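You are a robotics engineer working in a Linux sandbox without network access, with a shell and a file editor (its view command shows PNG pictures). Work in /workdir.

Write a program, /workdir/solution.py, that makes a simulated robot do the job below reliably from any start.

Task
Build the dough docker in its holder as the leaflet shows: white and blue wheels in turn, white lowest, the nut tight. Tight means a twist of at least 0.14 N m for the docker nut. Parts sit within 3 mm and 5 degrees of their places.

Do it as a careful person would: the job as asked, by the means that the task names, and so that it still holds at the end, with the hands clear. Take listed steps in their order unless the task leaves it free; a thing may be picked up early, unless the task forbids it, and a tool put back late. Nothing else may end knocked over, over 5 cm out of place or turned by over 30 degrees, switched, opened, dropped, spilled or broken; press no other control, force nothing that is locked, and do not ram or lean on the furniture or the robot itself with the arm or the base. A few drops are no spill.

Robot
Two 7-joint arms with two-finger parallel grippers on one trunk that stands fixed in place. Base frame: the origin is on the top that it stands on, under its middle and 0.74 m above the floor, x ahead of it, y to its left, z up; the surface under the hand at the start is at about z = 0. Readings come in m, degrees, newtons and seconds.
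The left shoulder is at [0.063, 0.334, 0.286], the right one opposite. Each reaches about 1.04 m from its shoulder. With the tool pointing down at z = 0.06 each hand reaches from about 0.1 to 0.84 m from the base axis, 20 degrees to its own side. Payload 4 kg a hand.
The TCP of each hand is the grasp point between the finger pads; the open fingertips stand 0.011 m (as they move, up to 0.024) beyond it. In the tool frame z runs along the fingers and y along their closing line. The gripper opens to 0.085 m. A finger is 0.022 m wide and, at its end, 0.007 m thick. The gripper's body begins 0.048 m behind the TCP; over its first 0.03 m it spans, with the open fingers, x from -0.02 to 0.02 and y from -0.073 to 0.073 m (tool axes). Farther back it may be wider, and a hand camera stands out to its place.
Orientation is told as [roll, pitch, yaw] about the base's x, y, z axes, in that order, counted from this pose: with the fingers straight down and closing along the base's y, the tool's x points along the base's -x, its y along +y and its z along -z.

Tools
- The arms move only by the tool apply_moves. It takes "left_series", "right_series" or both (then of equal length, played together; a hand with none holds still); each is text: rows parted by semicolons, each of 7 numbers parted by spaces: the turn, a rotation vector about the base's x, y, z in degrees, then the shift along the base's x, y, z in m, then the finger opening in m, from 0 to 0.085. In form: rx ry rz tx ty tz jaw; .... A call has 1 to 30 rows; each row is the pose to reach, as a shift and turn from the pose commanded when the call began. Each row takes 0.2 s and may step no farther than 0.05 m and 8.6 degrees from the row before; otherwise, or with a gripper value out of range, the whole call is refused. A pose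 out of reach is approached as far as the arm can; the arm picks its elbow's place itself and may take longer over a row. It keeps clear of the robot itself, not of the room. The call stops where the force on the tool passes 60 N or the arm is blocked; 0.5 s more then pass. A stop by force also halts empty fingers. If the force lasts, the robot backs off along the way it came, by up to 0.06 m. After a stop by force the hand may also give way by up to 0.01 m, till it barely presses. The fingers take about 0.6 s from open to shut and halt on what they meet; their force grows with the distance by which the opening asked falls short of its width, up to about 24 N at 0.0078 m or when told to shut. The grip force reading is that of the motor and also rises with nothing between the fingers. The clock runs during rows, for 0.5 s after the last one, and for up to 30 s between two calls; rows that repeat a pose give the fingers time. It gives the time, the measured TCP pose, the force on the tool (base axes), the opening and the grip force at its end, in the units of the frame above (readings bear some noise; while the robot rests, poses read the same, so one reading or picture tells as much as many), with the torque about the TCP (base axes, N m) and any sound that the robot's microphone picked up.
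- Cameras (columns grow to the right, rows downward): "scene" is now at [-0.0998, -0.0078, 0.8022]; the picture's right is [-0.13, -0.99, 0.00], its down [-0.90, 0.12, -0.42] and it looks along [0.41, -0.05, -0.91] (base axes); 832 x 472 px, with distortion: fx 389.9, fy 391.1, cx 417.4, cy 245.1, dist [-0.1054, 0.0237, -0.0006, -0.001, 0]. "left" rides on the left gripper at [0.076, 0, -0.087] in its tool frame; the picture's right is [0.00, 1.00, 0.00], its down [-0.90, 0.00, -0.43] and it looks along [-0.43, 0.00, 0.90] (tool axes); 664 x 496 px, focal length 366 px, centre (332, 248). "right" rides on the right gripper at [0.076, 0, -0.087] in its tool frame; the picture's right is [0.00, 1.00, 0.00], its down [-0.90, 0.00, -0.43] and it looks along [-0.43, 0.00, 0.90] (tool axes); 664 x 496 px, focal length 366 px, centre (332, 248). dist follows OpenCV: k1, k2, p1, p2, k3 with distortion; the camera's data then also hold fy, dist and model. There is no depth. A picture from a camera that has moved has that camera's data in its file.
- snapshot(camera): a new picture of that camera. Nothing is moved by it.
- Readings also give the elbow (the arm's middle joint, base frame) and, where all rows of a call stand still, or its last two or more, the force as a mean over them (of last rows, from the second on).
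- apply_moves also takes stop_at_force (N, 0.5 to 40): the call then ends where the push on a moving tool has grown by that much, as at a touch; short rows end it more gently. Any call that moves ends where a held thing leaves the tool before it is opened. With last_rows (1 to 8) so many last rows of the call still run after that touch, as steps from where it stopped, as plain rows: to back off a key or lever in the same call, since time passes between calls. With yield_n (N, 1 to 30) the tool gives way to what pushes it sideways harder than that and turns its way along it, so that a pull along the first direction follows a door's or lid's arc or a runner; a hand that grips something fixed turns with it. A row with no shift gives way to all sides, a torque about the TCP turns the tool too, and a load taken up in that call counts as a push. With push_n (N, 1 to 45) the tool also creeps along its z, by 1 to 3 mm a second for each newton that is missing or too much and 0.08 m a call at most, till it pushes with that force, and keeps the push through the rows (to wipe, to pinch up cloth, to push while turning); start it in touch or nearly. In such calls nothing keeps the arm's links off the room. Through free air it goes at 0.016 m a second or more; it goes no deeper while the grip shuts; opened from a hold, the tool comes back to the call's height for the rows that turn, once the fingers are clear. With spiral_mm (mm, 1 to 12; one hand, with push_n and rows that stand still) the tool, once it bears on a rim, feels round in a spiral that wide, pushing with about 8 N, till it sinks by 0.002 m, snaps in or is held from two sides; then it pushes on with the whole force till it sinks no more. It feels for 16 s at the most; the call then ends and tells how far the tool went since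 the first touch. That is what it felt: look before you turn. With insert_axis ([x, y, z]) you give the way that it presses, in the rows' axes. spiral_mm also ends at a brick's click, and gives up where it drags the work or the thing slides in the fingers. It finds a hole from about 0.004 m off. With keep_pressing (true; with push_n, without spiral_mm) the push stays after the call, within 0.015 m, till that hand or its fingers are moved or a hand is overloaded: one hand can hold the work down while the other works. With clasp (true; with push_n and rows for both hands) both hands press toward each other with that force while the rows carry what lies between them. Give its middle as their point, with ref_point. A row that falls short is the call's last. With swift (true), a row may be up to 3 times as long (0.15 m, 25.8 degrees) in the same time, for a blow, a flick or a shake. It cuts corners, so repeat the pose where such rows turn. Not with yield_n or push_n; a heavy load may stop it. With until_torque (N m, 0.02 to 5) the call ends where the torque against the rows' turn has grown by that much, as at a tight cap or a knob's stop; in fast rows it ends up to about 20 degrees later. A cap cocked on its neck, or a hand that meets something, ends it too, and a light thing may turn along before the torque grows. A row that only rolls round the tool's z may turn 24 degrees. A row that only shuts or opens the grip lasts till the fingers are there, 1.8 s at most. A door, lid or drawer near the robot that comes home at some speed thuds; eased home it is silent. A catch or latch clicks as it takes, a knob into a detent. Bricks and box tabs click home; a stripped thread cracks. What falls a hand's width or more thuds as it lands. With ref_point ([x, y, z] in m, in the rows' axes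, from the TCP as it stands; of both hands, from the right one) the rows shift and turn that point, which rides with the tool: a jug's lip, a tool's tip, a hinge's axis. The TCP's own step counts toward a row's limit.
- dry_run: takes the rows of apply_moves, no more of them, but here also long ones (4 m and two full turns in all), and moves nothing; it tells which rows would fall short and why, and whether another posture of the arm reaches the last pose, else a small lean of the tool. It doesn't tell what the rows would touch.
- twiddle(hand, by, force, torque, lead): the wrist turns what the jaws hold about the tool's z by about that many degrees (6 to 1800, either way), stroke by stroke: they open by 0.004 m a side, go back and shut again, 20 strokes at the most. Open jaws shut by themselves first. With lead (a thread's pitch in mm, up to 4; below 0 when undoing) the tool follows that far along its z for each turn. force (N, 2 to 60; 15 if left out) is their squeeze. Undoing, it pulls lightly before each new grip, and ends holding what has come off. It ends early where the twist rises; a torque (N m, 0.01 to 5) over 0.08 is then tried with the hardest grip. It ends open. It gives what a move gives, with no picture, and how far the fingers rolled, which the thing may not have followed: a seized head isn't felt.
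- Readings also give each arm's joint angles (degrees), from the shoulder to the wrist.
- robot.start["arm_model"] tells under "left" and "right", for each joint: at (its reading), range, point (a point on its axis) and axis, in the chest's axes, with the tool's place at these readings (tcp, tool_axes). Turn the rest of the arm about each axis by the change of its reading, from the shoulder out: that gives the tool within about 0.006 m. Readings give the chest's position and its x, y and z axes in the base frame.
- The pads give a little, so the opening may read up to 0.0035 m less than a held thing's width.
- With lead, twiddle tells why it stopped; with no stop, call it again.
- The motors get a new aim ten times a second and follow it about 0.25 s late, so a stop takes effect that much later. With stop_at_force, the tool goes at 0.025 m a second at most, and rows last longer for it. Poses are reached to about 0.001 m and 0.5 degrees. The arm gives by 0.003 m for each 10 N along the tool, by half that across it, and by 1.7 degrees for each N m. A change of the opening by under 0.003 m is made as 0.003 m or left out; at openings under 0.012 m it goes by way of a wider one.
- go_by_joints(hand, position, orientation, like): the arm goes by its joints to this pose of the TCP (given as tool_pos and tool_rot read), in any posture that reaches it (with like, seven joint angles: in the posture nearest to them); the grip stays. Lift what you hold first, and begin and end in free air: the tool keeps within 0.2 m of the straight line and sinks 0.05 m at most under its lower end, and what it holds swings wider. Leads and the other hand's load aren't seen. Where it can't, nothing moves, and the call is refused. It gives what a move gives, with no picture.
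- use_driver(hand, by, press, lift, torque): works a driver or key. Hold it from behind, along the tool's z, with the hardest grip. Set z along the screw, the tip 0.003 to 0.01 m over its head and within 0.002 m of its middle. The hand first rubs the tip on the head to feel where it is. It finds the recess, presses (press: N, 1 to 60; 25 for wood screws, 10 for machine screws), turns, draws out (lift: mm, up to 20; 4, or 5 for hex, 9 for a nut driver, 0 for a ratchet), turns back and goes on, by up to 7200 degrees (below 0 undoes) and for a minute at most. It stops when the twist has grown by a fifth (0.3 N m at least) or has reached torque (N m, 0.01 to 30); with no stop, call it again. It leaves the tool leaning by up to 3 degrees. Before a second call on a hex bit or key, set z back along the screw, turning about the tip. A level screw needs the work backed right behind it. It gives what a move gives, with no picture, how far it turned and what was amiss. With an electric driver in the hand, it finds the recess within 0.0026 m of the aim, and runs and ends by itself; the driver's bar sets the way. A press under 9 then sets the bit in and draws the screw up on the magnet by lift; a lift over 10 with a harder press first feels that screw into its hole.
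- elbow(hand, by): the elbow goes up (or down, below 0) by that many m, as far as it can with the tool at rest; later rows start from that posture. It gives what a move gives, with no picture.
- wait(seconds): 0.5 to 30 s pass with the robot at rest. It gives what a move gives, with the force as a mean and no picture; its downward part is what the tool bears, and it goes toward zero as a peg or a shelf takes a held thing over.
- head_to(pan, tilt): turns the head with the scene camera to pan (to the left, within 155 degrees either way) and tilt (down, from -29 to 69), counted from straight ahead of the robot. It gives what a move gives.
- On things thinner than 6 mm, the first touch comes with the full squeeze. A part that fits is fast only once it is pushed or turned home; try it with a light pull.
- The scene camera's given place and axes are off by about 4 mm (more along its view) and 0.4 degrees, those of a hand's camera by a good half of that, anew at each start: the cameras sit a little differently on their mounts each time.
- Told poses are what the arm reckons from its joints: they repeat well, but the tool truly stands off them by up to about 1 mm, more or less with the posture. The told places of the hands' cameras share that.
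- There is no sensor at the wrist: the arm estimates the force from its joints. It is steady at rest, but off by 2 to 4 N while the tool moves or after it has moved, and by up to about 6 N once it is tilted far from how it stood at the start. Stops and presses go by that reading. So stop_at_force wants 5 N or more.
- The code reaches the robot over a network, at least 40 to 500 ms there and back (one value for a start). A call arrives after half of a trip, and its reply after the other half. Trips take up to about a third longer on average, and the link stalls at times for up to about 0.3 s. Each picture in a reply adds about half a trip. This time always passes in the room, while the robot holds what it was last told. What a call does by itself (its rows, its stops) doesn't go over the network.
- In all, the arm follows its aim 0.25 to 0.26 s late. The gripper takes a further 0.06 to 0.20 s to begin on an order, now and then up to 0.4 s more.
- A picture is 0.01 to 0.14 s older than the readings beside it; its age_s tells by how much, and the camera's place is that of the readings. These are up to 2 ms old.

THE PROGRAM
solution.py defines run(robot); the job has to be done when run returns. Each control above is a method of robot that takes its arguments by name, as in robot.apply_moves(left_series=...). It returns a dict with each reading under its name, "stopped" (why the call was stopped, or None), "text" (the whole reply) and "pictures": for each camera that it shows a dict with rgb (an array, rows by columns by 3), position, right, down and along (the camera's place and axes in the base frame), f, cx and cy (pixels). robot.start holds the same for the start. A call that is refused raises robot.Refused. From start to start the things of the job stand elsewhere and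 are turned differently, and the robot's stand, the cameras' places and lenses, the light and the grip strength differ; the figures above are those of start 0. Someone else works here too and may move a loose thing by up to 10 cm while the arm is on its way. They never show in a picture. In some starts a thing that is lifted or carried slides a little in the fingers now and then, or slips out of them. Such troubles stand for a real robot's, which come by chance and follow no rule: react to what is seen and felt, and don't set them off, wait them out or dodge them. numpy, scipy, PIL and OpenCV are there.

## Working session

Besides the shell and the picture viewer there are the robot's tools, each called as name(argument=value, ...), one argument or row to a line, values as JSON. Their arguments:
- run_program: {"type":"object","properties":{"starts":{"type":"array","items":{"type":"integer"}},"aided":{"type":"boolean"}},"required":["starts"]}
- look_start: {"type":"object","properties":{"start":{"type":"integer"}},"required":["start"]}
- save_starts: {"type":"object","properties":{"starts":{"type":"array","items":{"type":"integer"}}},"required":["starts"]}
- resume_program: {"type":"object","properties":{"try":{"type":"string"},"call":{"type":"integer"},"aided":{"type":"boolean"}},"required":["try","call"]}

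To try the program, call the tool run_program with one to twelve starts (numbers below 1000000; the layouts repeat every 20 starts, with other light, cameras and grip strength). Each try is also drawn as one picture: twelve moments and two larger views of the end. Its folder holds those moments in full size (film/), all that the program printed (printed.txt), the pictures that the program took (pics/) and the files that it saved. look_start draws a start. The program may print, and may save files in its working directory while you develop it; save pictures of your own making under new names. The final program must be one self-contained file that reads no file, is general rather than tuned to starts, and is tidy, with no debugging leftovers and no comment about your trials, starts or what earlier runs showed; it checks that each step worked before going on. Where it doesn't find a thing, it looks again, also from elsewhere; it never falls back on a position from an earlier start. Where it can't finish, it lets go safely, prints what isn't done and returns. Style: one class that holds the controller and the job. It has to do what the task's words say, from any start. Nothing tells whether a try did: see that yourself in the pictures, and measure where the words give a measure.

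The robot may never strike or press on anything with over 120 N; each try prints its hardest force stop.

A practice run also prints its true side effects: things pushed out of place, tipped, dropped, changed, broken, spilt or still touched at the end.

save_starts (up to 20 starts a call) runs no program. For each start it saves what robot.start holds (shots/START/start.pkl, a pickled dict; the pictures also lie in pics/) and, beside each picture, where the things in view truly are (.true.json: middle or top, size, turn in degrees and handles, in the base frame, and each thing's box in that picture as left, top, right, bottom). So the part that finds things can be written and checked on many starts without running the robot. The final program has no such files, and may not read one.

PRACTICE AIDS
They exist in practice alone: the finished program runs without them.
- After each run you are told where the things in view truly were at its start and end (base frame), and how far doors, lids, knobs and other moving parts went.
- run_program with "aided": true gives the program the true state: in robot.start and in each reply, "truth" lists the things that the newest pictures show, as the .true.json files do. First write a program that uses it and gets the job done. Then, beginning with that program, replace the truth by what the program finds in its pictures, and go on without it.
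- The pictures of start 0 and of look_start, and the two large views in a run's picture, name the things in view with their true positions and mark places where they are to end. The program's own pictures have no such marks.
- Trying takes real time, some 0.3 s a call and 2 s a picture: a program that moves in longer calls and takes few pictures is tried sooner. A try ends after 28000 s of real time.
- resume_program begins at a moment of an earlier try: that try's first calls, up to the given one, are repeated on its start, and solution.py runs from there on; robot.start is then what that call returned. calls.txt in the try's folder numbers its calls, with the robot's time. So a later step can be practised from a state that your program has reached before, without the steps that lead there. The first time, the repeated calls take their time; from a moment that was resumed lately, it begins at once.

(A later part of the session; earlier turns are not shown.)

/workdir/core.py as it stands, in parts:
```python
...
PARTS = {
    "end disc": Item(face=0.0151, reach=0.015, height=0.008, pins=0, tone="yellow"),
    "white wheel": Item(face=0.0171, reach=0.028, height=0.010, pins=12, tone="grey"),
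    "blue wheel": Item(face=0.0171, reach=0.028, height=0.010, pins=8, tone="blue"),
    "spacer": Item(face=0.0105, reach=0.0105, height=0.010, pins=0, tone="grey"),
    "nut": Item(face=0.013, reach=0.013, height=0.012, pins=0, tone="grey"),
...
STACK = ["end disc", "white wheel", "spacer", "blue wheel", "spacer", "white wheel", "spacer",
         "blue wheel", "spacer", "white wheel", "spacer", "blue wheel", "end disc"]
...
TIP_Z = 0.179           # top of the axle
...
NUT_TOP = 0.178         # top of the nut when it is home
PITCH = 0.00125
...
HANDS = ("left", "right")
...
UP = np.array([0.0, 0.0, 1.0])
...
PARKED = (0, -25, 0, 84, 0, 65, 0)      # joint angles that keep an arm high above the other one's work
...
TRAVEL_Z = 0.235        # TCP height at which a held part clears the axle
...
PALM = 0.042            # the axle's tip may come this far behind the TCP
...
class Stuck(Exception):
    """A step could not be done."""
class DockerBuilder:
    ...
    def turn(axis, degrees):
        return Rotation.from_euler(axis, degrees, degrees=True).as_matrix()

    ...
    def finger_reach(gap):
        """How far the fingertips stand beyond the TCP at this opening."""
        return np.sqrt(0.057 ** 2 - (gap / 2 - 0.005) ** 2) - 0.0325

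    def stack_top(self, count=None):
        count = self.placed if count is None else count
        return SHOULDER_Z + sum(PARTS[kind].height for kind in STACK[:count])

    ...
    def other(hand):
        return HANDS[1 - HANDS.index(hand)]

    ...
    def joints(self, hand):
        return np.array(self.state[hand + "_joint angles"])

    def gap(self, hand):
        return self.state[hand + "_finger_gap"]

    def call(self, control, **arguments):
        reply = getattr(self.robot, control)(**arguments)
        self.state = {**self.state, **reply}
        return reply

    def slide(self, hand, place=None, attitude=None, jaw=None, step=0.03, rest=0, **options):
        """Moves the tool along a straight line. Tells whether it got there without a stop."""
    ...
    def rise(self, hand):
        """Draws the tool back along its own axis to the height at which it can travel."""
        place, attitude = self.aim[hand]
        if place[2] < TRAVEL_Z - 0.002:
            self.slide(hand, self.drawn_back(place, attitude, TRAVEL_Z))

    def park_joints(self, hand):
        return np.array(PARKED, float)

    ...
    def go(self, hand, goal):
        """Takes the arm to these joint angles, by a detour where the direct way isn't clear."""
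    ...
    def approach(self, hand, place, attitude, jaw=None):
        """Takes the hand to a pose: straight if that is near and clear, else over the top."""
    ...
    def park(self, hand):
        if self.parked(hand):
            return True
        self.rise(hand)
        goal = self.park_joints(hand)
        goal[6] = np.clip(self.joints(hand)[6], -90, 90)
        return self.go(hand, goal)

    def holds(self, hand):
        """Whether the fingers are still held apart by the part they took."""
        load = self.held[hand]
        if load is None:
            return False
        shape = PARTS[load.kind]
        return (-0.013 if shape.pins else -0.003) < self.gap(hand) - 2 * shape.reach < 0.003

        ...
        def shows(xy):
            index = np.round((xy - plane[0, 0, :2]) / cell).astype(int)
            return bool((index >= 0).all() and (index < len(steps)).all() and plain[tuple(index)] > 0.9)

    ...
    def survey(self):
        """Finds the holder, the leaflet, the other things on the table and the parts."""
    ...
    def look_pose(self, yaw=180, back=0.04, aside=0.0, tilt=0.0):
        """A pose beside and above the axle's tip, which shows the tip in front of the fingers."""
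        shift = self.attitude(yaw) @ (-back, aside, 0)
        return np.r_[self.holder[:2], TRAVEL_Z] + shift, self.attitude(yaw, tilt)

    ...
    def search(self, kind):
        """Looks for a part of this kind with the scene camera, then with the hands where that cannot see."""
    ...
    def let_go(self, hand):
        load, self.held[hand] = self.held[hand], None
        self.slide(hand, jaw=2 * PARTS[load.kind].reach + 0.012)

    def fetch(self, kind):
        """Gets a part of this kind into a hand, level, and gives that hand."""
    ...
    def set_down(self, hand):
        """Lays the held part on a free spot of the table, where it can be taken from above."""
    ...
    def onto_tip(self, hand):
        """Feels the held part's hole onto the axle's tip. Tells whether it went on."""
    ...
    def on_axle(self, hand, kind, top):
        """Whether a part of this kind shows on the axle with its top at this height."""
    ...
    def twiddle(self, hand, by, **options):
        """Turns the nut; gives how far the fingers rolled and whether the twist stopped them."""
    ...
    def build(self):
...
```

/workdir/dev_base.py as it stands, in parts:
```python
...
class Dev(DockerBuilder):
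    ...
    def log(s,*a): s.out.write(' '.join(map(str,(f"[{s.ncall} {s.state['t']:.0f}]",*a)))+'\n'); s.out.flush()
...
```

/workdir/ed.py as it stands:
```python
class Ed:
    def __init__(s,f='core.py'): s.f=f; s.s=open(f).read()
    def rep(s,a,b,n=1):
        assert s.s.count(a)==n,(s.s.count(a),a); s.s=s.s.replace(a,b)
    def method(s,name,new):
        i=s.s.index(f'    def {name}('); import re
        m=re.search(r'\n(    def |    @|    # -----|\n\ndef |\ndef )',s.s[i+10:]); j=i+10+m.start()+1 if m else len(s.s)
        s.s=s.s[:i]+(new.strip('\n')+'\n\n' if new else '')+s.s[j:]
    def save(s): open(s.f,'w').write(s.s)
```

```bash
cd /workdir && cp core.py core_v2.py && cat > /tmp/e1.py <<'EOF'
from ed import Ed
e=Ed()
e.rep('''from scipy.spatial.transform import Rotation


class Item:
    """A record of named values."""

    def __init__(self, **values):
        vars(self).update(values)


''','''from scipy.spatial.transform import Rotation

''')
e.rep('import cv2\n','from types import SimpleNamespace as Item\n\nimport cv2\n')
e.rep('''class Stuck(Exception):
    """A step could not be done."""


''','')
e.s=e.s.replace('raise Stuck(','raise RuntimeError(')
e.rep('''TIGHTEN = 0.22          # N m; 0.14 counts as tight
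''','''NUT_TURN = 2150         # the nut's way from the tip to the stack
TIGHT = 0.14            # N m
TIGHTEN = 0.2           # N m, aimed at
''')
e.rep('''        seen = []
        for new in filter(self.ours, found):
            near = [old for old in self.parts if np.linalg.norm(old.xy - new.xy) < 0.017 and old not in seen]
''','''        seen = set()
        for new in filter(self.ours, found):
            near = [old for old in self.parts if np.linalg.norm(old.xy - new.xy) < 0.017 and id(old) not in seen]
''')
e.rep('''            seen.append(old or new)
        self.parts = [part for part in self.parts if part in seen or not shows(part.xy)]
        return shows
''','''            seen.add(id(old or new))
        self.parts = [part for part in self.parts if id(part) in seen or not shows(part.xy)]
        return shows

    def parts_but(self, part):
        return [other for other in self.parts if other is not part]
''')
e.rep("others = [other for other in self.parts if other is not part and np.linalg.norm(other.xy - part.xy) < 0.15]","others = [other for other in self.parts_but(part) if np.linalg.norm(other.xy - part.xy) < 0.15]")
e.rep("            self.parts = [other for other in self.parts if other is not part]\n","            self.parts = self.parts_but(part)\n")
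e.rep("grip.opening, None, [other for other in self.parts if other is not part])[0]","grip.opening, None, self.parts_but(part))[0]")
e.rep("        self.parts.remove(part)\n","        self.parts = self.parts_but(part)\n")
e.rep('''    def park_joints(self, hand):
        return np.array(PARKED, float)

''','')
e.rep("PARKED = (0, -25, 0, 84, 0, 65, 0)      # joint angles that keep an arm high above the other one's work","PARKED = np.array([0.0, -25, 0, 84, 0, 65, 0])      # joint angles that keep an arm above the other one's work")
e.rep("goal = self.park_joints(hand)\n        goal[6] = np.clip(self.joints(hand)[6], -90, 90)\n        return self.go(hand, goal)","return self.go(hand, np.r_[PARKED[:6], np.clip(self.joints(hand)[6], -90, 90)])")
e.s=e.s.replace("self.park_joints(hand)","PARKED").replace("self.park_joints(other)","PARKED")
e.method('add','''
    def add(self, kind):
        """Puts the next part of the stack on the axle."""
        for _ in range(8):
            hand = self.fetch(kind)
            if self.onto_tip(hand):
                place, attitude = self.aim[hand]
                underside = (attitude @ self.held[hand].middle)[2] - PARTS[kind].height / 2
                lowest = max(TIP_Z - PALM, self.stack_top() - underside + 0.001)
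                self.slide(hand, (*place[:2], min(lowest, place[2])), step=0.005, stop_at_force=10)
                self.let_go(hand)
                self.slide(hand, (*place[:2], TRAVEL_Z))
            elif self.give_up_load(hand):
                continue
            # A part that slipped from the fingers may have fallen onto the axle as well.
            if self.on_axle(hand, kind, self.stack_top(self.placed + 1)):
                self.placed += 1
                return
        raise RuntimeError(f"the {kind} could not be put on the axle")
''')
e.method('give_up_load','''
    def give_up_load(self, hand):
        """Puts the held part back on the table, or opens the fingers if it has gone. Tells whether it was held."""
        self.rise(hand)
        if self.holds(hand):
            self.set_down(hand)
            return True
        self.let_go(hand)
        return False
''')
e.method('hold_nut','''
    def round_nut(self, hand, turned):
        """Brings the open fingers upright round the nut, which has been turned this far, without rolling the wrist."""
        underside = NUT_TOP - PARTS["nut"].height + PITCH * max(NUT_TURN - turned, 0) / 360
        place = np.r_[self.tip, underside + 0.001 + self.finger_reach(2 * PARTS["nut"].reach)]
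        self.slide(hand, place, self.attitude(self.state[hand + "_tool_rot"][2]), NUT_OPENING, step=0.004)

    def measure_twist(self, hand):
        """Leans on the nut by small turns, with the hardest grip; gives the twist that it withstood."""
        def reading():
            return self.call("wait", seconds=0.5)[hand + "_torque"][2]

        self.slide(hand, jaw=0)
        rest, twists = reading(), [0.0, 0.0]
        while len(twists) < 16 and min(twists[-2:]) < TIGHTEN:
            self.slide(hand, attitude=self.turn("z", -0.35) @ self.aim[hand][1])
            twists.append(reading() - rest)
        self.slide(hand, jaw=NUT_OPENING)
        return np.minimum(twists[:-1], twists[1:]).max()
''')
e.rep("OPEN = 0.085\n","OPEN = 0.085\nNUT_OPENING = 0.04\n")
e.method('run_nut_down','''
    def run_nut_down(self, hand):
        """Turns the nut that sits on the axle's tip until it stops; gives its twist and how far it was turned."""
        self.round_nut(hand, 0)
        self.slide(hand, jaw=0)
        self.slide(hand, self.aim[hand][0] - 0.004 * UP, step=0.001, stop_at_force=5)
        turned = twist = 0.0
        for _ in range(16):
            angle, stopped = self.twiddle(hand, 300, torque=TIGHTEN)
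            turned += angle
            self.round_nut(hand, turned)
            if stopped and angle < 20 or turned > NUT_TURN + 300:
                twist = self.measure_twist(hand)
                if twist > TIGHT + 0.03:
                    break
        return twist, turned

    def take_nut_off(self, hand, turned):
        """Undoes a nut that did not go home and lays it on the table."""
        self.approach(hand, *self.look_pose(back=0.0), NUT_OPENING)
        self.round_nut(hand, turned)
        self.twiddle(hand, -min(turned + 360, 1800))
        self.held[hand] = Item(kind="nut", tilt=0.0, middle=np.array([0, 0, 0.018]))
        self.slide(hand, jaw=0)
        self.give_up_load(hand)
''')
e.rep('''        """Turns the nut; gives how far the fingers rolled and whether the twist stopped them."""''','''        """Turns the nut; gives how far the fingers rolled and whether something stopped them."""''')
e.rep('''            reply = {**self.call("wait", seconds=0.5), "fingers rolled": 0.0}''','''            reply = {**self.call("wait", seconds=0.5), "fingers rolled": 0.0, "stopped": "refused"}''')
e.rep('''reply["stopped"] or ""''','''bool(reply["stopped"])''')
e.method('fasten','''
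    def fasten(self):
        """Screws the nut on; gives the twist that it withstands."""
        for _ in range(6):
            hand = self.fetch("nut")
            if self.onto_tip(hand):
                self.let_go(hand)
            elif self.give_up_load(hand) or not self.on_axle(hand, "nut", NUT_TOP + PITCH * NUT_TURN / 360):
                continue
            twist, turned = self.run_nut_down(hand)
            self.rise(hand)
            home = self.on_axle(hand, "nut", NUT_TOP)
            if home and twist >= TIGHT and turned > 0.7 * NUT_TURN:
                return twist
            if home and turned > 0.7 * NUT_TURN:
                raise RuntimeError(f"the nut is on, but withstands only {twist:.2f} N m")
            self.take_nut_off(hand, turned)
        raise RuntimeError("the nut could not be screwed on")
''')
i=e.s.index('    def build(self):')
e.s=e.s[:i]+'''    def build(self):
        try:
            self.survey()
            for kind in STACK:
                self.add(kind)
            print(f"The dough docker is built; its nut withstands {self.fasten():.2f} N m.")
        except Exception as trouble:
            print(f"Stopped: {trouble}. Not done: {', '.join(STACK[self.placed:] + ['nut'])}.")
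        for hand in HANDS:
            self.stand_clear(hand)

    def stand_clear(self, hand):
        try:
            if self.held[hand]:
                self.give_up_load(hand)
            self.park(hand)
        except (RuntimeError, self.robot.Refused) as trouble:
            print(f"The {hand} hand is not parked: {trouble}.")
'''
e.save()
EOF
python /tmp/e1.py 2>&1 || PYTHONPATH=. python /tmp/e1.py; grep -n "Stuck\|park_joints" core.py dev_base.py x*.py | head; grep -h " T " runs/013_start4/log.txt | cut -c1-80; grep -h -A1 "STOP row.*force changed" runs/012_*/log.txt | grep -B1 twiddle | grep -o "\[0\.[0-9]*, -\?0\.[0-9]*, 0\.[0-9]*\]" | paste - - | head -12; grep -h -B1 "tw real" runs/012_*/log.txt | grep STOP | grep -o "\[0\.[0-9]*, -\?0\.[0-9]*, 0\.[12][0-9]*\] .*" | head -20
```

```text
xdrop.py:21:        except Stuck: lost.add(kind); b.log('LOST',kind); continue
[62 325] T 0 -179.9 0.06 [46.0] 0.0267
[65 328] T 0.3 179.8 0.18 [46.0] 0.0267
[68 330] T 0.6 179.8 0.17 [46.0] 0.0267
[71 332] T 0.9 179.7 0.33 [46.0] 0.0267
[74 335] T 1.2 179.5 0.46 [46.0] 0.0267
[77 337] T 1.5 179.5 0.45 [46.0] 0.0267
[80 340] T 2 178.7 0.48 [45.0] 0.0267
[83 342] T 2.5 178.4 0.45 [45.0] 0.0267
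[86 344] T 3 177.7 0.48 [46.0] 0.0267
[89 347] T 4 176.7 0.45 [45.0] 0.0267
[92 349] T 5 175.8 0.38 [45.0] 0.0267
[95 351] T 6 174.8 0.47 [45.0] 0.0267
[98 354] T 8 172.6 0.42 [45.0] 0.0267
[101 356] T open 172.1 0.08 [46.0] 0.0387
[0.3964, 0.0174, 0.1986]	[0.3958, 0.018, 0.1975]
[0.3464, -0.1323, 0.1974]	[0.3461, -0.1321, 0.1964]
[0.3951, 0.1179, 0.1987]	[0.3953, 0.1182, 0.1977]
[0.7, -0.1, 0.5]	[0.394, -0.083, 0.1978]
[0.3936, -0.0828, 0.1968]	[0.2948, -0.0321, 0.1987]
[0.295, -0.0322, 0.1974]	[0.3475, -0.0331, 0.1977]
[0.347, -0.0334, 0.1981]	[0.3456, -0.1326, 0.198]
[0.344, -0.1321, 0.1974]	[0.2964, -0.0321, 0.1982]
[0.295, -0.032, 0.1969]	[0.3451, 0.0683, 0.1988]
[0.345, 0.0676, 0.198]	
[0.3978, 0.0175, 0.1914] [0.3, -0.2, 1.5] ['fingers rolled: 70.0', 'strokes: 3']
[0.3967, 0.0176, 0.1913] [2.0, 3.6, 1.4] ['fingers rolled: 0.0', 'strokes: 2']
[0.3455, -0.1321, 0.1901] [1.1, 0.6, -0.9] ['fingers rolled: 42.0', 'strokes: 2']
[0.3469, -0.131, 0.1896] [0.9, -0.1, -0.2] ['fingers rolled: 1.0', 'strokes: 2']
[0.3946, 0.1186, 0.1901] [0.5, -1.1, 0.3] ['fingers rolled: 53.0', 'strokes: 2']
[0.3951, 0.1174, 0.1913] [1.2, -0.4, 0.1] ['fingers rolled: 2.0', 'strokes: 2']
[0.394, -0.0837, 0.1913] [-0.7, -0.4, 0.3] ['fingers rolled: 42.0', 'strokes: 2']
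[0.3943, -0.083, 0.1912] [0.5, -0.5, 0.9] ['fingers rolled: 2.0', 'strokes: 2']
[0.2945, -0.0318, 0.1902] [-0.5, -1.1, 2.6] ['fingers rolled: 42.0', 'strokes: 2']
[0.2943, -0.0324, 0.1911] [1.3, -1.3, -0.9] ['fingers rolled: 15.0', 'strokes: 2']
[0.3464, -0.0336, 0.1907] [-0.5, -0.4, 0.0] ['fingers rolled: 45.0', 'strokes: 2']
[0.3474, -0.0338, 0.1905] [-1.1, -1.2, 0.0] ['fingers rolled: 2.0', 'strokes: 2']
[0.3453, -0.133, 0.191] [-0.4, 0.2, 2.1] ['fingers rolled: 62.0', 'strokes: 2']
[0.3451, -0.1328, 0.1906] [0.6, 1.8, 3.0] ['fingers rolled: 2.0', 'strokes: 2']
[0.2964, -0.0323, 0.1908] [1.8, 0.5, 0.8] ['fingers rolled: 72.0', 'strokes: 3']
[0.2968, -0.0325, 0.1907] [0.9, 0.8, 1.5] ['fingers rolled: 1.0', 'strokes: 2']
[0.3454, 0.0679, 0.1915] [-0.5, -0.6, 0.2] ['fingers rolled: 50.0', 'strokes: 3']
[0.3459, 0.0679, 0.1913] [0.4, -0.9, -1.7] ['fingers rolled: 2.0', 'strokes: 2']
```

```bash
cd /workdir && cat > /tmp/e2.py <<'EOF'
from ed import Ed
e=Ed()
e.method('run_nut_down','''
    def run_nut_down(self, hand):
        """Turns the nut that sits on the axle's tip until it stops; gives its twist and how far it was turned."""
        self.round_nut(hand, 0)
        self.slide(hand, jaw=0)
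        self.slide(hand, self.aim[hand][0] - 0.004 * UP, step=0.001, stop_at_force=5)
        turned = twist = 0.0
        for _ in range(16):
            if self.gap(hand) < 2 * PARTS["nut"].reach - 0.003 or twist > TIGHT + 0.03:
                break
            angle, stopped = self.twiddle(hand, 300, torque=TIGHTEN)
            turned += angle
            self.round_nut(hand, turned)
            if stopped and angle < 20 or turned > NUT_TURN + 300:
                twist = self.measure_twist(hand)
            else:
                self.slide(hand, jaw=0)
        self.slide(hand, jaw=NUT_OPENING)
        self.rise(hand)
        return twist, turned
''')
e.method('take_nut_off','''
    def take_nut_off(self, hand, turned):
        """Undoes a nut that did not go home and lays it on the table."""
        self.approach(hand, *self.look_pose(back=0.0), NUT_OPENING)
        self.round_nut(hand, turned)
        self.held[hand] = Item(kind="nut", tilt=0.0, middle=np.array([0, 0, 0.018]))
        self.slide(hand, jaw=0)
        if self.holds(hand):
            self.twiddle(hand, -min(turned + 360, 1800))
            self.slide(hand, jaw=0)
        self.give_up_load(hand)
''')
e.rep('''            self.rise(hand)
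            home = self.on_axle(hand, "nut", NUT_TOP)
            if home and twist >= TIGHT and turned > 0.7 * NUT_TURN:
                return twist
            if home and turned > 0.7 * NUT_TURN:
                raise RuntimeError(f"the nut is on, but withstands only {twist:.2f} N m")
''','''            if turned > 0.7 * NUT_TURN and twist >= TIGHT:
                return twist
            if turned > 0.7 * NUT_TURN and self.on_axle(hand, "nut", NUT_TOP):
                raise RuntimeError(f"the nut is on, but withstands only {twist:.2f} N m")
''')
e.rep('''            else:
                self.slide(hand, jaw=0)
        self.slide(hand, jaw=NUT_OPENING)
''','''        self.slide(hand, jaw=NUT_OPENING)
''')
e.rep('''            if self.gap(hand) < 2 * PARTS["nut"].reach - 0.003 or twist > TIGHT + 0.03:
                break
            angle, stopped = self.twiddle(hand, 300, torque=TIGHTEN)
''','''            self.slide(hand, jaw=0)
            if self.gap(hand) < 2 * PARTS["nut"].reach - 0.003:
                break
            angle, stopped = self.twiddle(hand, 300, torque=TIGHTEN)
''')
e.rep('''                twist = self.measure_twist(hand)
''','''                twist = self.measure_twist(hand)
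                if twist > TIGHT + 0.03:
                    break
''')
e.save()
EOF
PYTHONPATH=. python /tmp/e2.py; sed -n '/def twiddle/,/def fasten/p' core.py
```

```text
    def twiddle(self, hand, by, **options):
        """Turns the nut; gives how far the fingers rolled and whether something stopped them."""
        try:
            reply = self.call("twiddle", hand=hand, by=by, lead=np.sign(by) * 1000 * PITCH, force=15, **options)
        except self.robot.Refused:
            reply = {**self.call("wait", seconds=0.5), "fingers rolled": 0.0, "stopped": "refused"}
        self.aim[hand], self.jaw[hand] = self.tool_pose(hand), self.gap(hand)
        return abs(reply["fingers rolled"]), bool(reply["stopped"])

    def round_nut(self, hand, turned):
        """Brings the open fingers upright round the nut, which has been turned this far, without rolling the wrist."""
        underside = NUT_TOP - PARTS["nut"].height + PITCH * max(NUT_TURN - turned, 0) / 360
        place = np.r_[self.tip, underside + 0.001 + self.finger_reach(2 * PARTS["nut"].reach)]
        self.slide(hand, place, self.attitude(self.state[hand + "_tool_rot"][2]), NUT_OPENING, step=0.004)

    def measure_twist(self, hand):
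        """Leans on the nut by small turns, with the hardest grip; gives the twist that it withstood."""
        def reading():
            return self.call("wait", seconds=0.5)[hand + "_torque"][2]

        self.slide(hand, jaw=0)
        rest, twists = reading(), [0.0, 0.0]
        while len(twists) < 16 and min(twists[-2:]) < TIGHTEN:
            self.slide(hand, attitude=self.turn("z", -0.35) @ self.aim[hand][1])
            twists.append(reading() - rest)
        self.slide(hand, jaw=NUT_OPENING)
        return np.minimum(twists[:-1], twists[1:]).max()

    def run_nut_down(self, hand):
        """Turns the nut that sits on the axle's tip until it stops; gives its twist and how far it was turned."""
        self.round_nut(hand, 0)
        self.slide(hand, jaw=0)
        self.slide(hand, self.aim[hand][0] - 0.004 * UP, step=0.001, stop_at_force=5)
        turned = twist = 0.0
        for _ in range(16):
            self.slide(hand, jaw=0)
            if self.gap(hand) < 2 * PARTS["nut"].reach - 0.003:
                break
            angle, stopped = self.twiddle(hand, 300, torque=TIGHTEN)
            turned += angle
            self.round_nut(hand, turned)
            if stopped and angle < 20 or turned > NUT_TURN + 300:
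                twist = self.measure_twist(hand)
                if twist > TIGHT + 0.03:
                    break
        self.slide(hand, jaw=NUT_OPENING)
        self.rise(hand)
        return twist, turned

    def take_nut_off(self, hand, turned):
        """Undoes a nut that did not go home and lays it on the table."""
        self.approach(hand, *self.look_pose(back=0.0), NUT_OPENING)
        self.round_nut(hand, turned)
        self.held[hand] = Item(kind="nut", tilt=0.0, middle=np.array([0, 0, 0.018]))
        self.slide(hand, jaw=0)
        if self.holds(hand):
            self.twiddle(hand, -min(turned + 360, 1800))
            self.slide(hand, jaw=0)
        self.give_up_load(hand)

    def fasten(self):
```

```bash
cd /workdir && cat > xfull2.py <<'EOF'
import os
def start_no():
    import re
    return int(re.search(r'start(\d+)',os.getcwd()).group(1))
class Dev2(Dev):
    def measure_twist(s,h):
        t=super().measure_twist(h); s.log('TWIST',t); return t
def run(robot):
    b=Dev2(robot); t=time.time()
    try:
        if start_no()==41:
            b.survey(); h=b.fetch('nut'); b.onto_tip(h); b.let_go(h); b.round_nut(h,0); b.slide(h,jaw=0)
            b.slide(h,b.aim[h][0]-0.004*UP,step=0.001,stop_at_force=5)
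            b.twiddle(h,600,torque=0.2); b.round_nut(h,600); b.rise(h)
            b.log('on tip?',b.on_axle(h,'nut',NUT_TOP+PITCH*(NUT_TURN-600)/360))
            b.take_nut_off(h,600); b.log('OFF'); b.park(h)
            h=b.fetch('nut'); b.onto_tip(h); b.let_go(h); b.rise(h)
            b.log('on tip?',b.on_axle(h,'nut',NUT_TOP+PITCH*NUT_TURN/360))
            b.log(b.run_nut_down(h))
        else: b.build()
    except Exception: print(traceback.format_exc()[-900:]); b.log(traceback.format_exc())
    print('real',round(time.time()-t))
EOF
cat core.py dev_base.py xfull2.py > solution.py && python -c "import ast;ast.parse(open('solution.py').read())" && python t5.py 2>&1 | tail -3
```

```text
17 14 14 [] [1, 1] [] 11s
18 14 14 [] [1, 1] ['blue  [0, 6, 27, 31]', 'end d [0, 17, 32, 29]', 'blue  [4, 28, 49, 42]'] 9s
19 14 14 [] [1, 1] ['end d [0, 0, 22, 22]'] 9s
```

run_program(
  starts=[20,24,25,27,28,30,32,34,35,37,39,41],
  aided=true,
)

```text
start 20: the program ran to its end; ended at 802 s after 323 calls; force stops 0; side effects: none; picture: runs/015_start20/film.png
truly, at the start (base frame, m): end disc middle [0.1, -0.066, 0.004], turned 96.0 degrees; white pin wheel middle [0.077, -0.138, 0.005], turned 7.0 degrees; wheel spacer middle [0.129, 0.223, 0.005], turned 146.0 degrees; blue pin wheel middle [0.214, -0.008, 0.005], turned 22.0 degrees; wheel spacer middle [0.212, 0.174, 0.005], turned -40.0 degrees; white pin wheel middle [0.102, 0.051, 0.005], turned -53.0 degrees; wheel spacer middle [0.152, -0.227, 0.005], turned 66.0 degrees; blue pin wheel middle [0.303, 0.294, 0.005], turned 2.0 degrees; wheel spacer middle [0.18, -0.33, 0.005], turned -123.0 degrees; white pin wheel middle [0.281, 0.087, 0.005], turned 20.0 degrees; wheel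 spacer middle [0.261, -0.11, 0.005], turned 88.0 degrees; blue pin wheel middle [0.401, 0.153, 0.005], turned 98.0 degrees; end disc middle [0.249, -0.229, 0.004], turned -179.0 degrees; docker nut middle [0.245, -0.168, 0.006], turned -177.0 degrees; leaflet middle [0.517, -0.113, 0.133], turned -88.0 degrees; docker frame middle [0.345, -0.122, 0.097], turned -90.0 degrees
truly, at the end (base frame, m): white pin wheel middle [0.345, -0.032, 0.13], turned 44.0 degrees; blue pin wheel middle [0.345, -0.033, 0.071], turned 28.0 degrees; white pin wheel middle [0.345, -0.032, 0.09], turned -138.0 degrees; blue pin wheel middle [0.345, -0.032, 0.15], turned -24.0 degrees; white pin wheel middle [0.346, -0.032, 0.051], turned 13.0 degrees; blue pin wheel middle [0.345, -0.032, 0.11], turned 114.0 degrees; end disc middle [0.345, -0.032, 0.159], turned -154.0 degrees; docker nut middle [0.345, -0.032, 0.172], turned -124.0 degrees
The dough docker is built; its nut withstands 0.20 N m.
real 2388

start 24: the program ran to its end; ended at 699 s after 320 calls; force stops 0; side effects: none; picture: runs/015_start24/film.png
truly, at the start (base frame, m): end disc middle [0.158, -0.126, 0.004], turned 110.0 degrees; white pin wheel middle [0.363, 0.141, 0.005], turned 133.0 degrees; wheel spacer middle [0.488, 0.045, 0.005], turned 93.0 degrees; blue pin wheel middle [0.273, -0.025, 0.005], turned -3.0 degrees; wheel spacer middle [0.455, -0.045, 0.005], turned -124.0 degrees; white pin wheel middle [0.465, 0.117, 0.005], turned -92.0 degrees; wheel spacer middle [0.317, -0.266, 0.005], turned 126.0 degrees; blue pin wheel middle [0.141, 0.202, 0.005], turned -155.0 degrees; wheel spacer middle [0.235, -0.189, 0.005], turned 14.0 degrees; white pin wheel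 middle [0.279, -0.116, 0.005], turned 131.0 degrees; wheel spacer middle [0.22, -0.263, 0.005], turned -74.0 degrees; blue pin wheel middle [0.365, 0.28, 0.005], turned -172.0 degrees; end disc middle [0.258, 0.16, 0.004], turned 98.0 degrees; docker nut middle [0.341, -0.209, 0.006], turned 46.0 degrees; leaflet middle [0.62, 0.011, 0.133], turned -91.0 degrees; docker frame middle [0.395, -0.072, 0.097], turned -90.0 degrees
truly, at the end (base frame, m): end disc middle [0.395, 0.018, 0.159], turned 117.0 degrees; white pin wheel middle [0.395, 0.018, 0.09], turned 135.0 degrees; blue pin wheel middle [0.395, 0.018, 0.071], turned -21.0 degrees; white pin wheel middle [0.395, 0.018, 0.051], turned -74.0 degrees; blue pin wheel middle [0.395, 0.017, 0.11], turned 156.0 degrees; white pin wheel middle [0.395, 0.018, 0.13], turned -165.0 degrees; blue pin wheel middle [0.395, 0.018, 0.15], turned 157.0 degrees; docker nut middle [0.395, 0.017, 0.172], turned 46.0 degrees
The dough docker is built; its nut withstands 0.26 N m.
real 1982

start 25: the program ran to its end; ended at 707 s after 345 calls; force stops 0; side effects: none; picture: runs/015_start25/film.png
truly, at the start (base frame, m): end disc middle [0.247, -0.001, 0.004], turned -90.0 degrees; white pin wheel middle [0.356, 0.371, 0.005], turned -83.0 degrees; wheel spacer middle [0.308, -0.068, 0.005], turned 166.0 degrees; blue pin wheel middle [0.463, 0.098, 0.005], turned -134.0 degrees; wheel spacer middle [0.257, 0.423, 0.005], turned -162.0 degrees; white pin wheel middle [0.309, 0.27, 0.005], turned -151.0 degrees; wheel spacer middle [0.279, -0.215, 0.005], turned 12.0 degrees; blue pin wheel middle [0.466, 0.402, 0.005], turned -119.0 degrees; wheel spacer middle [0.212, 0.155,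 0.005], turned -12.0 degrees; white pin wheel middle [0.211, 0.277, 0.005], turned -98.0 degrees; wheel spacer middle [0.187, 0.028, 0.005], turned 135.0 degrees; blue pin wheel middle [0.461, 0.278, 0.005], turned -160.0 degrees; end disc middle [0.111, -0.021, 0.004], turned 42.0 degrees; docker nut middle [0.337, 0.142, 0.006], turned 92.0 degrees; docker frame middle [0.395, 0.028, 0.097], turned -90.0 degrees; leaflet middle [0.614, 0.098, 0.133], turned -90.0 degrees
truly, at the end (base frame, m): white pin wheel middle [0.395, 0.118, 0.09], turned -103.0 degrees; blue pin wheel middle [0.395, 0.118, 0.071], turned -150.0 degrees; white pin wheel middle [0.395, 0.118, 0.051], turned -164.0 degrees; blue pin wheel middle [0.395, 0.118, 0.15], turned -157.0 degrees; white pin wheel middle [0.395, 0.118, 0.13], turned -106.0 degrees; blue pin wheel middle [0.395, 0.118, 0.11], turned 158.0 degrees; end disc middle [0.395, 0.118, 0.159], turned 40.0 degrees; docker nut middle [0.395, 0.118, 0.172], turned -169.0 degrees
The dough docker is built; its nut withstands 0.20 N m.
real 2157

start 27: the program ran to its end; ended at 423 s after 275 calls; force stops 0; side effects: none; picture: runs/015_start27/film.png
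truly, at the start (base frame, m): end disc middle [0.168, -0.356, 0.004], turned 78.0 degrees; white pin wheel middle [0.109, -0.067, 0.005], turned 78.0 degrees; wheel spacer middle [0.332, -0.367, 0.005], turned -40.0 degrees; blue pin wheel middle [0.23, 0.188, 0.005], turned -179.0 degrees; wheel spacer middle [0.149, 0.094, 0.005], turned -106.0 degrees; white pin wheel middle [0.363, 0.025, 0.005], turned -38.0 degrees; wheel spacer middle [0.295, -0.093, 0.005], turned 149.0 degrees; blue pin wheel middle [0.486, 0.188, 0.005], turned -161.0 degrees; wheel spacer middle [0.201, -0.188, 0.005], turned -112.0 degrees; white pin wheel middle [0.055, 0.136, 0.005], turned -112.0 degrees; wheel spacer middle [0.255, -0.344, 0.005], turned 77.0 degrees; blue pin wheel middle [0.468, 0.076, 0.005], turned 27.0 degrees; end disc middle [0.24, -0.012, 0.004], turned -169.0 degrees; docker nut middle [0.259, -0.252, 0.006], turned 97.0 degrees; docker frame middle [0.345, -0.172, 0.097], turned -90.0 degrees; leaflet middle [0.562, -0.197, 0.133], turned -87.0 degrees
truly, at the end (base frame, m): end disc middle [0.168, -0.356, 0.004], turned 78.0 degrees; white pin wheel middle [0.345, -0.083, 0.13], turned 75.0 degrees; blue pin wheel middle [0.345, -0.082, 0.071], turned 157.0 degrees; white pin wheel middle [0.345, -0.082, 0.051], turned -78.0 degrees; wheel spacer middle [0.295, -0.093, 0.005], turned 149.0 degrees; blue pin wheel middle [0.345, -0.082, 0.11], turned 158.0 degrees; white pin wheel middle [0.345, -0.082, 0.09], turned -136.0 degrees; blue pin wheel middle [0.468, 0.076, 0.005], turned 27.0 degrees; docker nut middle [0.259, -0.252, 0.006], turned 97.0 degrees
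Stopped: no spacer could be found and taken. Not done: spacer, blue wheel, end disc, nut.
real 788

start 28: the program ran to its end; ended at 888 s after 353 calls; force stops 0; side effects: none; picture: runs/015_start28/film.png
truly, at the start (base frame, m): end disc middle [0.302, 0.144, 0.004], turned -129.0 degrees; white pin wheel middle [0.15, -0.045, 0.005], turned 161.0 degrees; wheel spacer middle [0.402, 0.016, 0.005], turned 2.0 degrees; blue pin wheel middle [0.223, 0.222, 0.005], turned -162.0 degrees; wheel spacer middle [0.21, -0.368, 0.005], turned 93.0 degrees; white pin wheel middle [0.212, 0.085, 0.005], turned 108.0 degrees; wheel spacer middle [0.273, -0.008, 0.005], turned -124.0 degrees; blue pin wheel middle [0.075, 0.111, 0.005], turned -116.0 degrees; wheel spacer middle [0.112, -0.121, 0.005], turned 145.0 degrees; white pin wheel middle [0.23, -0.145, 0.005], turned -74.0 degrees; wheel spacer middle [0.406, -0.114, 0.005], turned -127.0 degrees; blue pin wheel middle [0.398, 0.242, 0.005], turned -52.0 degrees; end disc middle [0.091, -0.205, 0.004], turned -85.0 degrees; docker nut middle [0.191, -0.226, 0.006], turned -70.0 degrees; docker frame middle [0.345, -0.122, 0.097], turned -90.0 degrees; leaflet middle [0.572, -0.125, 0.133], turned -90.0 degrees
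truly, at the end (base frame, m): white pin wheel middle [0.345, -0.033, 0.09], turned 135.0 degrees; blue pin wheel middle [0.345, -0.033, 0.071], turned 146.0 degrees; white pin wheel middle [0.345, -0.033, 0.051], turned 79.0 degrees; blue pin wheel middle [0.345, -0.033, 0.15], turned -158.0 degrees; white pin wheel middle [0.345, -0.033, 0.13], turned -16.0 degrees; blue pin wheel middle [0.345, -0.033, 0.11], turned -68.0 degrees; end disc middle [0.345, -0.033, 0.159], turned 114.0 degrees; docker nut middle [0.345, -0.032, 0.172], turned -20.0 degrees
The dough docker is built; its nut withstands 0.29 N m.
real 2407

start 30: the program ran to its end; ended at 724 s after 341 calls; force stops 0; side effects: none; picture: runs/015_start30/film.png
truly, at the start (base frame, m): end disc middle [0.319, -0.37, 0.004], turned -139.0 degrees; white pin wheel middle [0.179, -0.022, 0.005], turned 45.0 degrees; wheel spacer middle [0.296, -0.126, 0.005], turned -165.0 degrees; blue pin wheel middle [0.336, 0.154, 0.005], turned -124.0 degrees; wheel spacer middle [0.49, -0.151, 0.005], turned -7.0 degrees; white pin wheel middle [0.442, 0.138, 0.005], turned 24.0 degrees; wheel spacer middle [0.293, -0.19, 0.005], turned -54.0 degrees; blue pin wheel middle [0.149, 0.218, 0.005], turned -167.0 degrees; wheel spacer middle [0.254, -0.316, 0.005], turned 159.0 degrees; white pin wheel middle [0.193, -0.108, 0.005], turned -93.0 degrees; wheel spacer middle [0.315, -0.007, 0.005], turned 97.0 degrees; blue pin wheel middle [0.466, 0.32, 0.005], turned 163.0 degrees; end disc middle [0.465, -0.09, 0.004], turned -173.0 degrees; docker nut middle [0.271, -0.076, 0.006], turned -32.0 degrees; docker frame middle [0.395, -0.072, 0.097], turned -90.0 degrees; leaflet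 middle [0.614, -0.002, 0.133], turned -90.0 degrees
truly, at the end (base frame, m): white pin wheel middle [0.396, 0.017, 0.051], turned 16.0 degrees; blue pin wheel middle [0.396, 0.017, 0.071], turned -158.0 degrees; white pin wheel middle [0.395, 0.017, 0.09], turned 14.0 degrees; blue pin wheel middle [0.395, 0.017, 0.11], turned -158.0 degrees; white pin wheel middle [0.395, 0.017, 0.13], turned -76.0 degrees; blue pin wheel middle [0.396, 0.017, 0.15], turned 156.0 degrees; end disc middle [0.396, 0.017, 0.159], turned 143.0 degrees; docker nut middle [0.395, 0.017, 0.172], turned 0.0 degrees
The dough docker is built; its nut withstands 0.22 N m.
real 2003

start 32: the program ran to its end; ended at 813 s after 326 calls; force stops 0; side effects: none; picture: runs/015_start32/film.png
truly, at the start (base frame, m): end disc middle [0.473, -0.107, 0.004], turned 11.0 degrees; white pin wheel middle [0.183, 0.301, 0.005], turned -59.0 degrees; wheel spacer middle [0.45, 0.129, 0.005], turned -161.0 degrees; blue pin wheel middle [0.468, -0.035, 0.005], turned -81.0 degrees; wheel spacer middle [0.252, -0.057, 0.005], turned -23.0 degrees; white pin wheel middle [0.3, 0.199, 0.005], turned -56.0 degrees; wheel spacer middle [0.193, -0.113, 0.005], turned 106.0 degrees; blue pin wheel middle [0.157, 0.102, 0.005], turned 30.0 degrees; wheel spacer middle [0.412, -0.237, 0.005], turned 176.0 degrees; white pin wheel middle [0.348, 0.112, 0.005], turned 96.0 degrees; wheel spacer middle [0.328, -0.19, 0.005], turned 69.0 degrees; blue pin wheel middle [0.467, 0.269, 0.005], turned -53.0 degrees; end disc middle [0.239, -0.223, 0.004], turned -19.0 degrees; docker nut middle [0.228, 0.01, 0.006], turned 167.0 degrees; docker frame middle [0.395, -0.072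, 0.097], turned -90.0 degrees; leaflet middle [0.614, -0.002, 0.133], turned -90.0 degrees
truly, at the end (base frame, m): end disc middle [0.395, 0.018, 0.159], turned 38.0 degrees; white pin wheel middle [0.395, 0.018, 0.13], turned -75.0 degrees; blue pin wheel middle [0.395, 0.018, 0.071], turned -67.0 degrees; white pin wheel middle [0.395, 0.018, 0.09], turned -76.0 degrees; blue pin wheel middle [0.395, 0.018, 0.15], turned 22.0 degrees; wheel spacer middle [0.395, 0.018, 0.12], turned 113.0 degrees; white pin wheel middle [0.395, 0.018, 0.051], turned 104.0 degrees; wheel spacer middle [0.395, 0.018, 0.14], turned -173.0 degrees; blue pin wheel middle [0.395, 0.018, 0.11], turned -71.0 degrees; docker nut middle [0.395, 0.018, 0.172], turned 167.0 degrees
The dough docker is built; its nut withstands 0.25 N m.
real 2634

start 34: the program ran to its end; ended at 875 s after 348 calls; force stops 0; side effects: none; picture: runs/015_start34/film.png
truly, at the start (base frame, m): end disc middle [0.176, 0.243, 0.004], turned -38.0 degrees; white pin wheel middle [0.157, -0.112, 0.005], turned 144.0 degrees; wheel spacer middle [0.145, 0.183, 0.005], turned 39.0 degrees; blue pin wheel middle [0.364, 0.21, 0.005], turned -91.0 degrees; wheel spacer middle [0.19, 0.296, 0.005], turned -27.0 degrees; white pin wheel middle [0.365, 0.341, 0.005], turned -36.0 degrees; wheel spacer middle [0.069, -0.212, 0.005], turned 50.0 degrees; blue pin wheel middle [0.179, 0.397, 0.005], turned -4.0 degrees; wheel spacer middle [0.258, 0.167, 0.005], turned -57.0 degrees; white pin wheel middle [0.135, -0.003, 0.005], turned 9.0 degrees; wheel spacer middle [0.263, 0.056, 0.005], turned 35.0 degrees; blue pin wheel middle [0.413, 0.121, 0.005], turned -91.0 degrees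; end disc middle [0.212, 0.05, 0.004], turned 4.0 degrees; docker nut middle [0.23, -0.122, 0.006], turned 173.0 degrees; docker frame middle [0.345, -0.022, 0.097], turned -90.0 degrees; leaflet middle [0.566, 0.051, 0.133], turned -89.0 degrees
truly, at the end (base frame, m): end disc middle [0.345, 0.068, 0.159], turned -31.0 degrees; white pin wheel middle [0.345, 0.068, 0.09], turned -164.0 degrees; blue pin wheel middle [0.345, 0.067, 0.11], turned -67.0 degrees; white pin wheel middle [0.345, 0.067, 0.13], turned -106.0 degrees; blue pin wheel middle [0.345, 0.068, 0.15], turned -23.0 degrees; white pin wheel middle [0.345, 0.068, 0.051], turned 45.0 degrees; blue pin wheel middle [0.345, 0.068, 0.071], turned -113.0 degrees; docker nut middle [0.345, 0.067, 0.172], turned -167.0 degrees
The dough docker is built; its nut withstands 0.23 N m.
real 2231

start 35: the program ran to its end; ended at 806 s after 358 calls; force stops 0; side effects: none; picture: runs/015_start35/film.png
truly, at the start (base frame, m): end disc middle [0.417, 0.208, 0.004], turned -169.0 degrees; white pin wheel middle [0.16, 0.298, 0.005], turned 6.0 degrees; wheel spacer middle [0.417, 0.101, 0.005], turned -104.0 degrees; blue pin wheel middle [0.265, 0.292, 0.005], turned 146.0 degrees; wheel spacer middle [0.093, -0.054, 0.005], turned 180.0 degrees; white pin wheel middle [0.189, 0.414, 0.005], turned -102.0 degrees; wheel spacer middle [0.247, -0.048, 0.005], turned 15.0 degrees; wheel spacer middle [0.17, -0.145, 0.005], turned 131.0 degrees; white pin wheel middle [0.257, 0.204, 0.005], turned 90.0 degrees; wheel spacer middle [0.218, 0.032, 0.005], turned -47.0 degrees; blue pin wheel middle [0.371, 0.41, 0.005], turned 169.0 degrees; end disc middle [0.354,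 -0.138, 0.004], turned -29.0 degrees; docker nut middle [0.168, 0.071, 0.006], turned -75.0 degrees; docker frame middle [0.345, 0.078, 0.097], turned -90.0 degrees; leaflet middle [0.559, 0.155, 0.133], turned -89.0 degrees; copper hopper middle [0.39, 0.608, 0.022], turned -90.0 degrees
truly, at the end (base frame, m): white pin wheel middle [0.345, 0.167, 0.09], turned 16.0 degrees; blue pin wheel middle [0.345, 0.167, 0.071], turned 111.0 degrees; white pin wheel middle [0.345, 0.167, 0.13], turned -105.0 degrees; blue pin wheel middle [0.345, 0.167, 0.15], turned -116.0 degrees; white pin wheel middle [0.345, 0.167, 0.051], turned -45.0 degrees; blue pin wheel middle [0.345, 0.167, 0.11], turned 113.0 degrees; end disc middle [0.345, 0.167, 0.159], turned -49.0 degrees; docker nut middle [0.345, 0.167, 0.172], turned -15.0 degrees
The dough docker is built; its nut withstands 0.27 N m.
real 2350

start 37: the program ran to its end; ended at 791 s after 370 calls; force stops 0; side effects: none; picture: runs/015_start37/film.png
truly, at the start (base frame, m): end disc middle [0.27, -0.219, 0.004], turned 85.0 degrees; white pin wheel middle [0.133, -0.144, 0.005], turned -21.0 degrees; wheel spacer middle [0.224, -0.189, 0.005], turned 112.0 degrees; blue pin wheel middle [0.285, 0.255, 0.005], turned 91.0 degrees; wheel spacer middle [0.442, 0.26, 0.005], turned 4.0 degrees; white pin wheel middle [0.229, 0.13, 0.005], turned 60.0 degrees; wheel spacer middle [0.312, -0.139, 0.005], turned -166.0 degrees; blue pin wheel middle [0.086, 0.209, 0.005], turned 1.0 degrees; wheel spacer middle [0.317, 0.08, 0.005], turned 169.0 degrees; white pin wheel middle [0.317, 0.163, 0.005], turned 5.0 degrees; wheel spacer middle [0.349, -0.295, 0.005], turned 17.0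 degrees; blue pin wheel middle [0.52, 0.199, 0.005], turned 177.0 degrees; end disc middle [0.215, -0.28, 0.004], turned -51.0 degrees; docker nut middle [0.269, -0.086, 0.006], turned -55.0 degrees; docker frame middle [0.395, -0.072, 0.097], turned -90.0 degrees; leaflet middle [0.557, -0.106, 0.133], turned -91.0 degrees
truly, at the end (base frame, m): white pin wheel middle [0.395, 0.017, 0.09], turned -15.0 degrees; blue pin wheel middle [0.395, 0.017, 0.11], turned 23.0 degrees; white pin wheel middle [0.395, 0.017, 0.13], turned 45.0 degrees; blue pin wheel middle [0.395, 0.017, 0.15], turned 35.0 degrees; white pin wheel middle [0.395, 0.017, 0.051], turned -13.0 degrees; blue pin wheel middle [0.395, 0.018, 0.071], turned 157.0 degrees; end disc middle [0.395, 0.017, 0.159], turned 22.0 degrees; docker nut middle [0.395, 0.018, 0.172], turned -20.0 degrees
The dough docker is built; its nut withstands 0.20 N m.
real 2690

start 39: the program ran to its end; ended at 574 s after 337 calls; force stops 0; side effects: none; picture: runs/015_start39/film.png
truly, at the start (base frame, m): end disc middle [0.196, -0.204, 0.004], turned 126.0 degrees; white pin wheel middle [0.26, -0.119, 0.005], turned 100.0 degrees; wheel spacer middle [0.282, 0.059, 0.005], turned -60.0 degrees; blue pin wheel middle [0.301, 0.274, 0.005], turned -96.0 degrees; wheel spacer middle [0.091, -0.151, 0.005], turned -143.0 degrees; white pin wheel middle [0.391, 0.152, 0.005], turned -8.0 degrees; wheel spacer middle [0.136, -0.163, 0.005], turned 87.0 degrees; blue pin wheel middle [0.249, 0.145, 0.005], turned -2.0 degrees; wheel spacer middle [0.235, 0.036, 0.005], turned 87.0 degrees; white pin wheel middle [0.125, 0.209, 0.005], turned -33.0 degrees; wheel spacer middle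 [0.268, -0.239, 0.005], turned -72.0 degrees; blue pin wheel middle [0.441, 0.291, 0.005], turned -112.0 degrees; end disc middle [0.132, -0.288, 0.004], turned 2.0 degrees; docker nut middle [0.148, 0.017, 0.006], turned -119.0 degrees; docker frame middle [0.345, -0.072, 0.097], turned -90.0 degrees; leaflet middle [0.558, -0.003, 0.133], turned -89.0 degrees
truly, at the end (base frame, m): end disc middle [0.345, 0.018, 0.042], turned 106.0 degrees; white pin wheel middle [0.345, 0.017, 0.051], turned -106.0 degrees; blue pin wheel middle [0.345, 0.018, 0.15], turned -157.0 degrees; wheel spacer middle [0.346, 0.017, 0.12], turned -81.0 degrees; white pin wheel middle [0.345, 0.017, 0.09], turned -16.0 degrees; wheel spacer middle [0.346, 0.017, 0.1], turned 142.0 degrees; blue pin wheel middle [0.345, 0.017, 0.071], turned -26.0 degrees; white pin wheel middle [0.345, 0.018, 0.13], turned -15.0 degrees; wheel spacer middle [0.346, 0.017, 0.14], turned -83.0 degrees; blue pin wheel middle [0.345, 0.017, 0.11], turned -157.0 degrees; end disc middle [0.132, -0.288, 0.004], turned 2.0 degrees; docker nut middle [0.148, 0.017, 0.006], turned -119.0 degrees
Stopped: no end disc could be found and taken. Not done: end disc, nut.
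real 943

start 41: the program ran to its end; ended at 512 s after 119 calls; force stops 0; side effects: none; picture: runs/015_start41/film.png
truly, at the start (base frame, m): end disc middle [0.238, 0.031, 0.004], turned 15.0 degrees; white pin wheel middle [0.309, 0.251, 0.005], turned 91.0 degrees; wheel spacer middle [0.412, 0.211, 0.005], turned -26.0 degrees; blue pin wheel middle [0.327, 0.158, 0.005], turned -78.0 degrees; wheel spacer middle [0.256, -0.172, 0.005], turned 122.0 degrees; white pin wheel middle [0.465, 0.048, 0.005], turned -10.0 degrees; wheel spacer middle [0.235, -0.115, 0.005], turned -164.0 degrees; blue pin wheel middle [0.397, 0.285, 0.005], turned 88.0 degrees; wheel spacer middle [0.287, 0.02, 0.005], turned -65.0 degrees; white pin wheel middle [0.442, 0.142, 0.005], turned -120.0 degrees; wheel spacer middle [0.425, -0.214, 0.005], turned -133.0 degrees; blue pin wheel middle [0.494, 0.301, 0.005], turned 47.0 degrees; end disc middle [0.169, 0.027, 0.004], turned -180.0 degrees; docker nut middle [0.307, -0.172, 0.006], turned -152.0 degrees; docker frame middle [0.395, -0.072, 0.097], turned -90.0 degrees; leaflet middle [0.621, -0.017, 0.133], turned -91.0 degrees
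truly, at the end (base frame, m): end disc middle [0.238, 0.031, 0.004], turned 15.0 degrees; white pin wheel middle [0.309, 0.251, 0.005], turned 91.0 degrees; wheel spacer middle [0.412, 0.211, 0.005], turned -26.0 degrees; blue pin wheel middle [0.327, 0.158, 0.005], turned -78.0 degrees; wheel spacer middle [0.256, -0.172, 0.005], turned 122.0 degrees; white pin wheel middle [0.465, 0.048, 0.005], turned -10.0 degrees; wheel spacer middle [0.235, -0.115, 0.005], turned -164.0 degrees; blue pin wheel middle [0.397, 0.285, 0.005], turned 88.0 degrees; wheel spacer middle [0.287, 0.02, 0.005], turned -65.0 degrees; white pin wheel middle [0.442, 0.142, 0.005], turned -120.0 degrees; wheel spacer middle [0.425, -0.214, 0.005], turned -133.0 degrees; blue pin wheel middle [0.494, 0.301, 0.005], turned 47.0 degrees; end disc middle [0.169, 0.027, 0.004], turned -180.0 degrees; docker nut middle [0.395, 0.017, 0.172], turned -132.0 degrees; docker frame middle [0.395, -0.072, 0.097], turned -90.0 degrees; leaflet middle [0.621, -0.017, 0.133], turned -91.0 degrees
real 748
```

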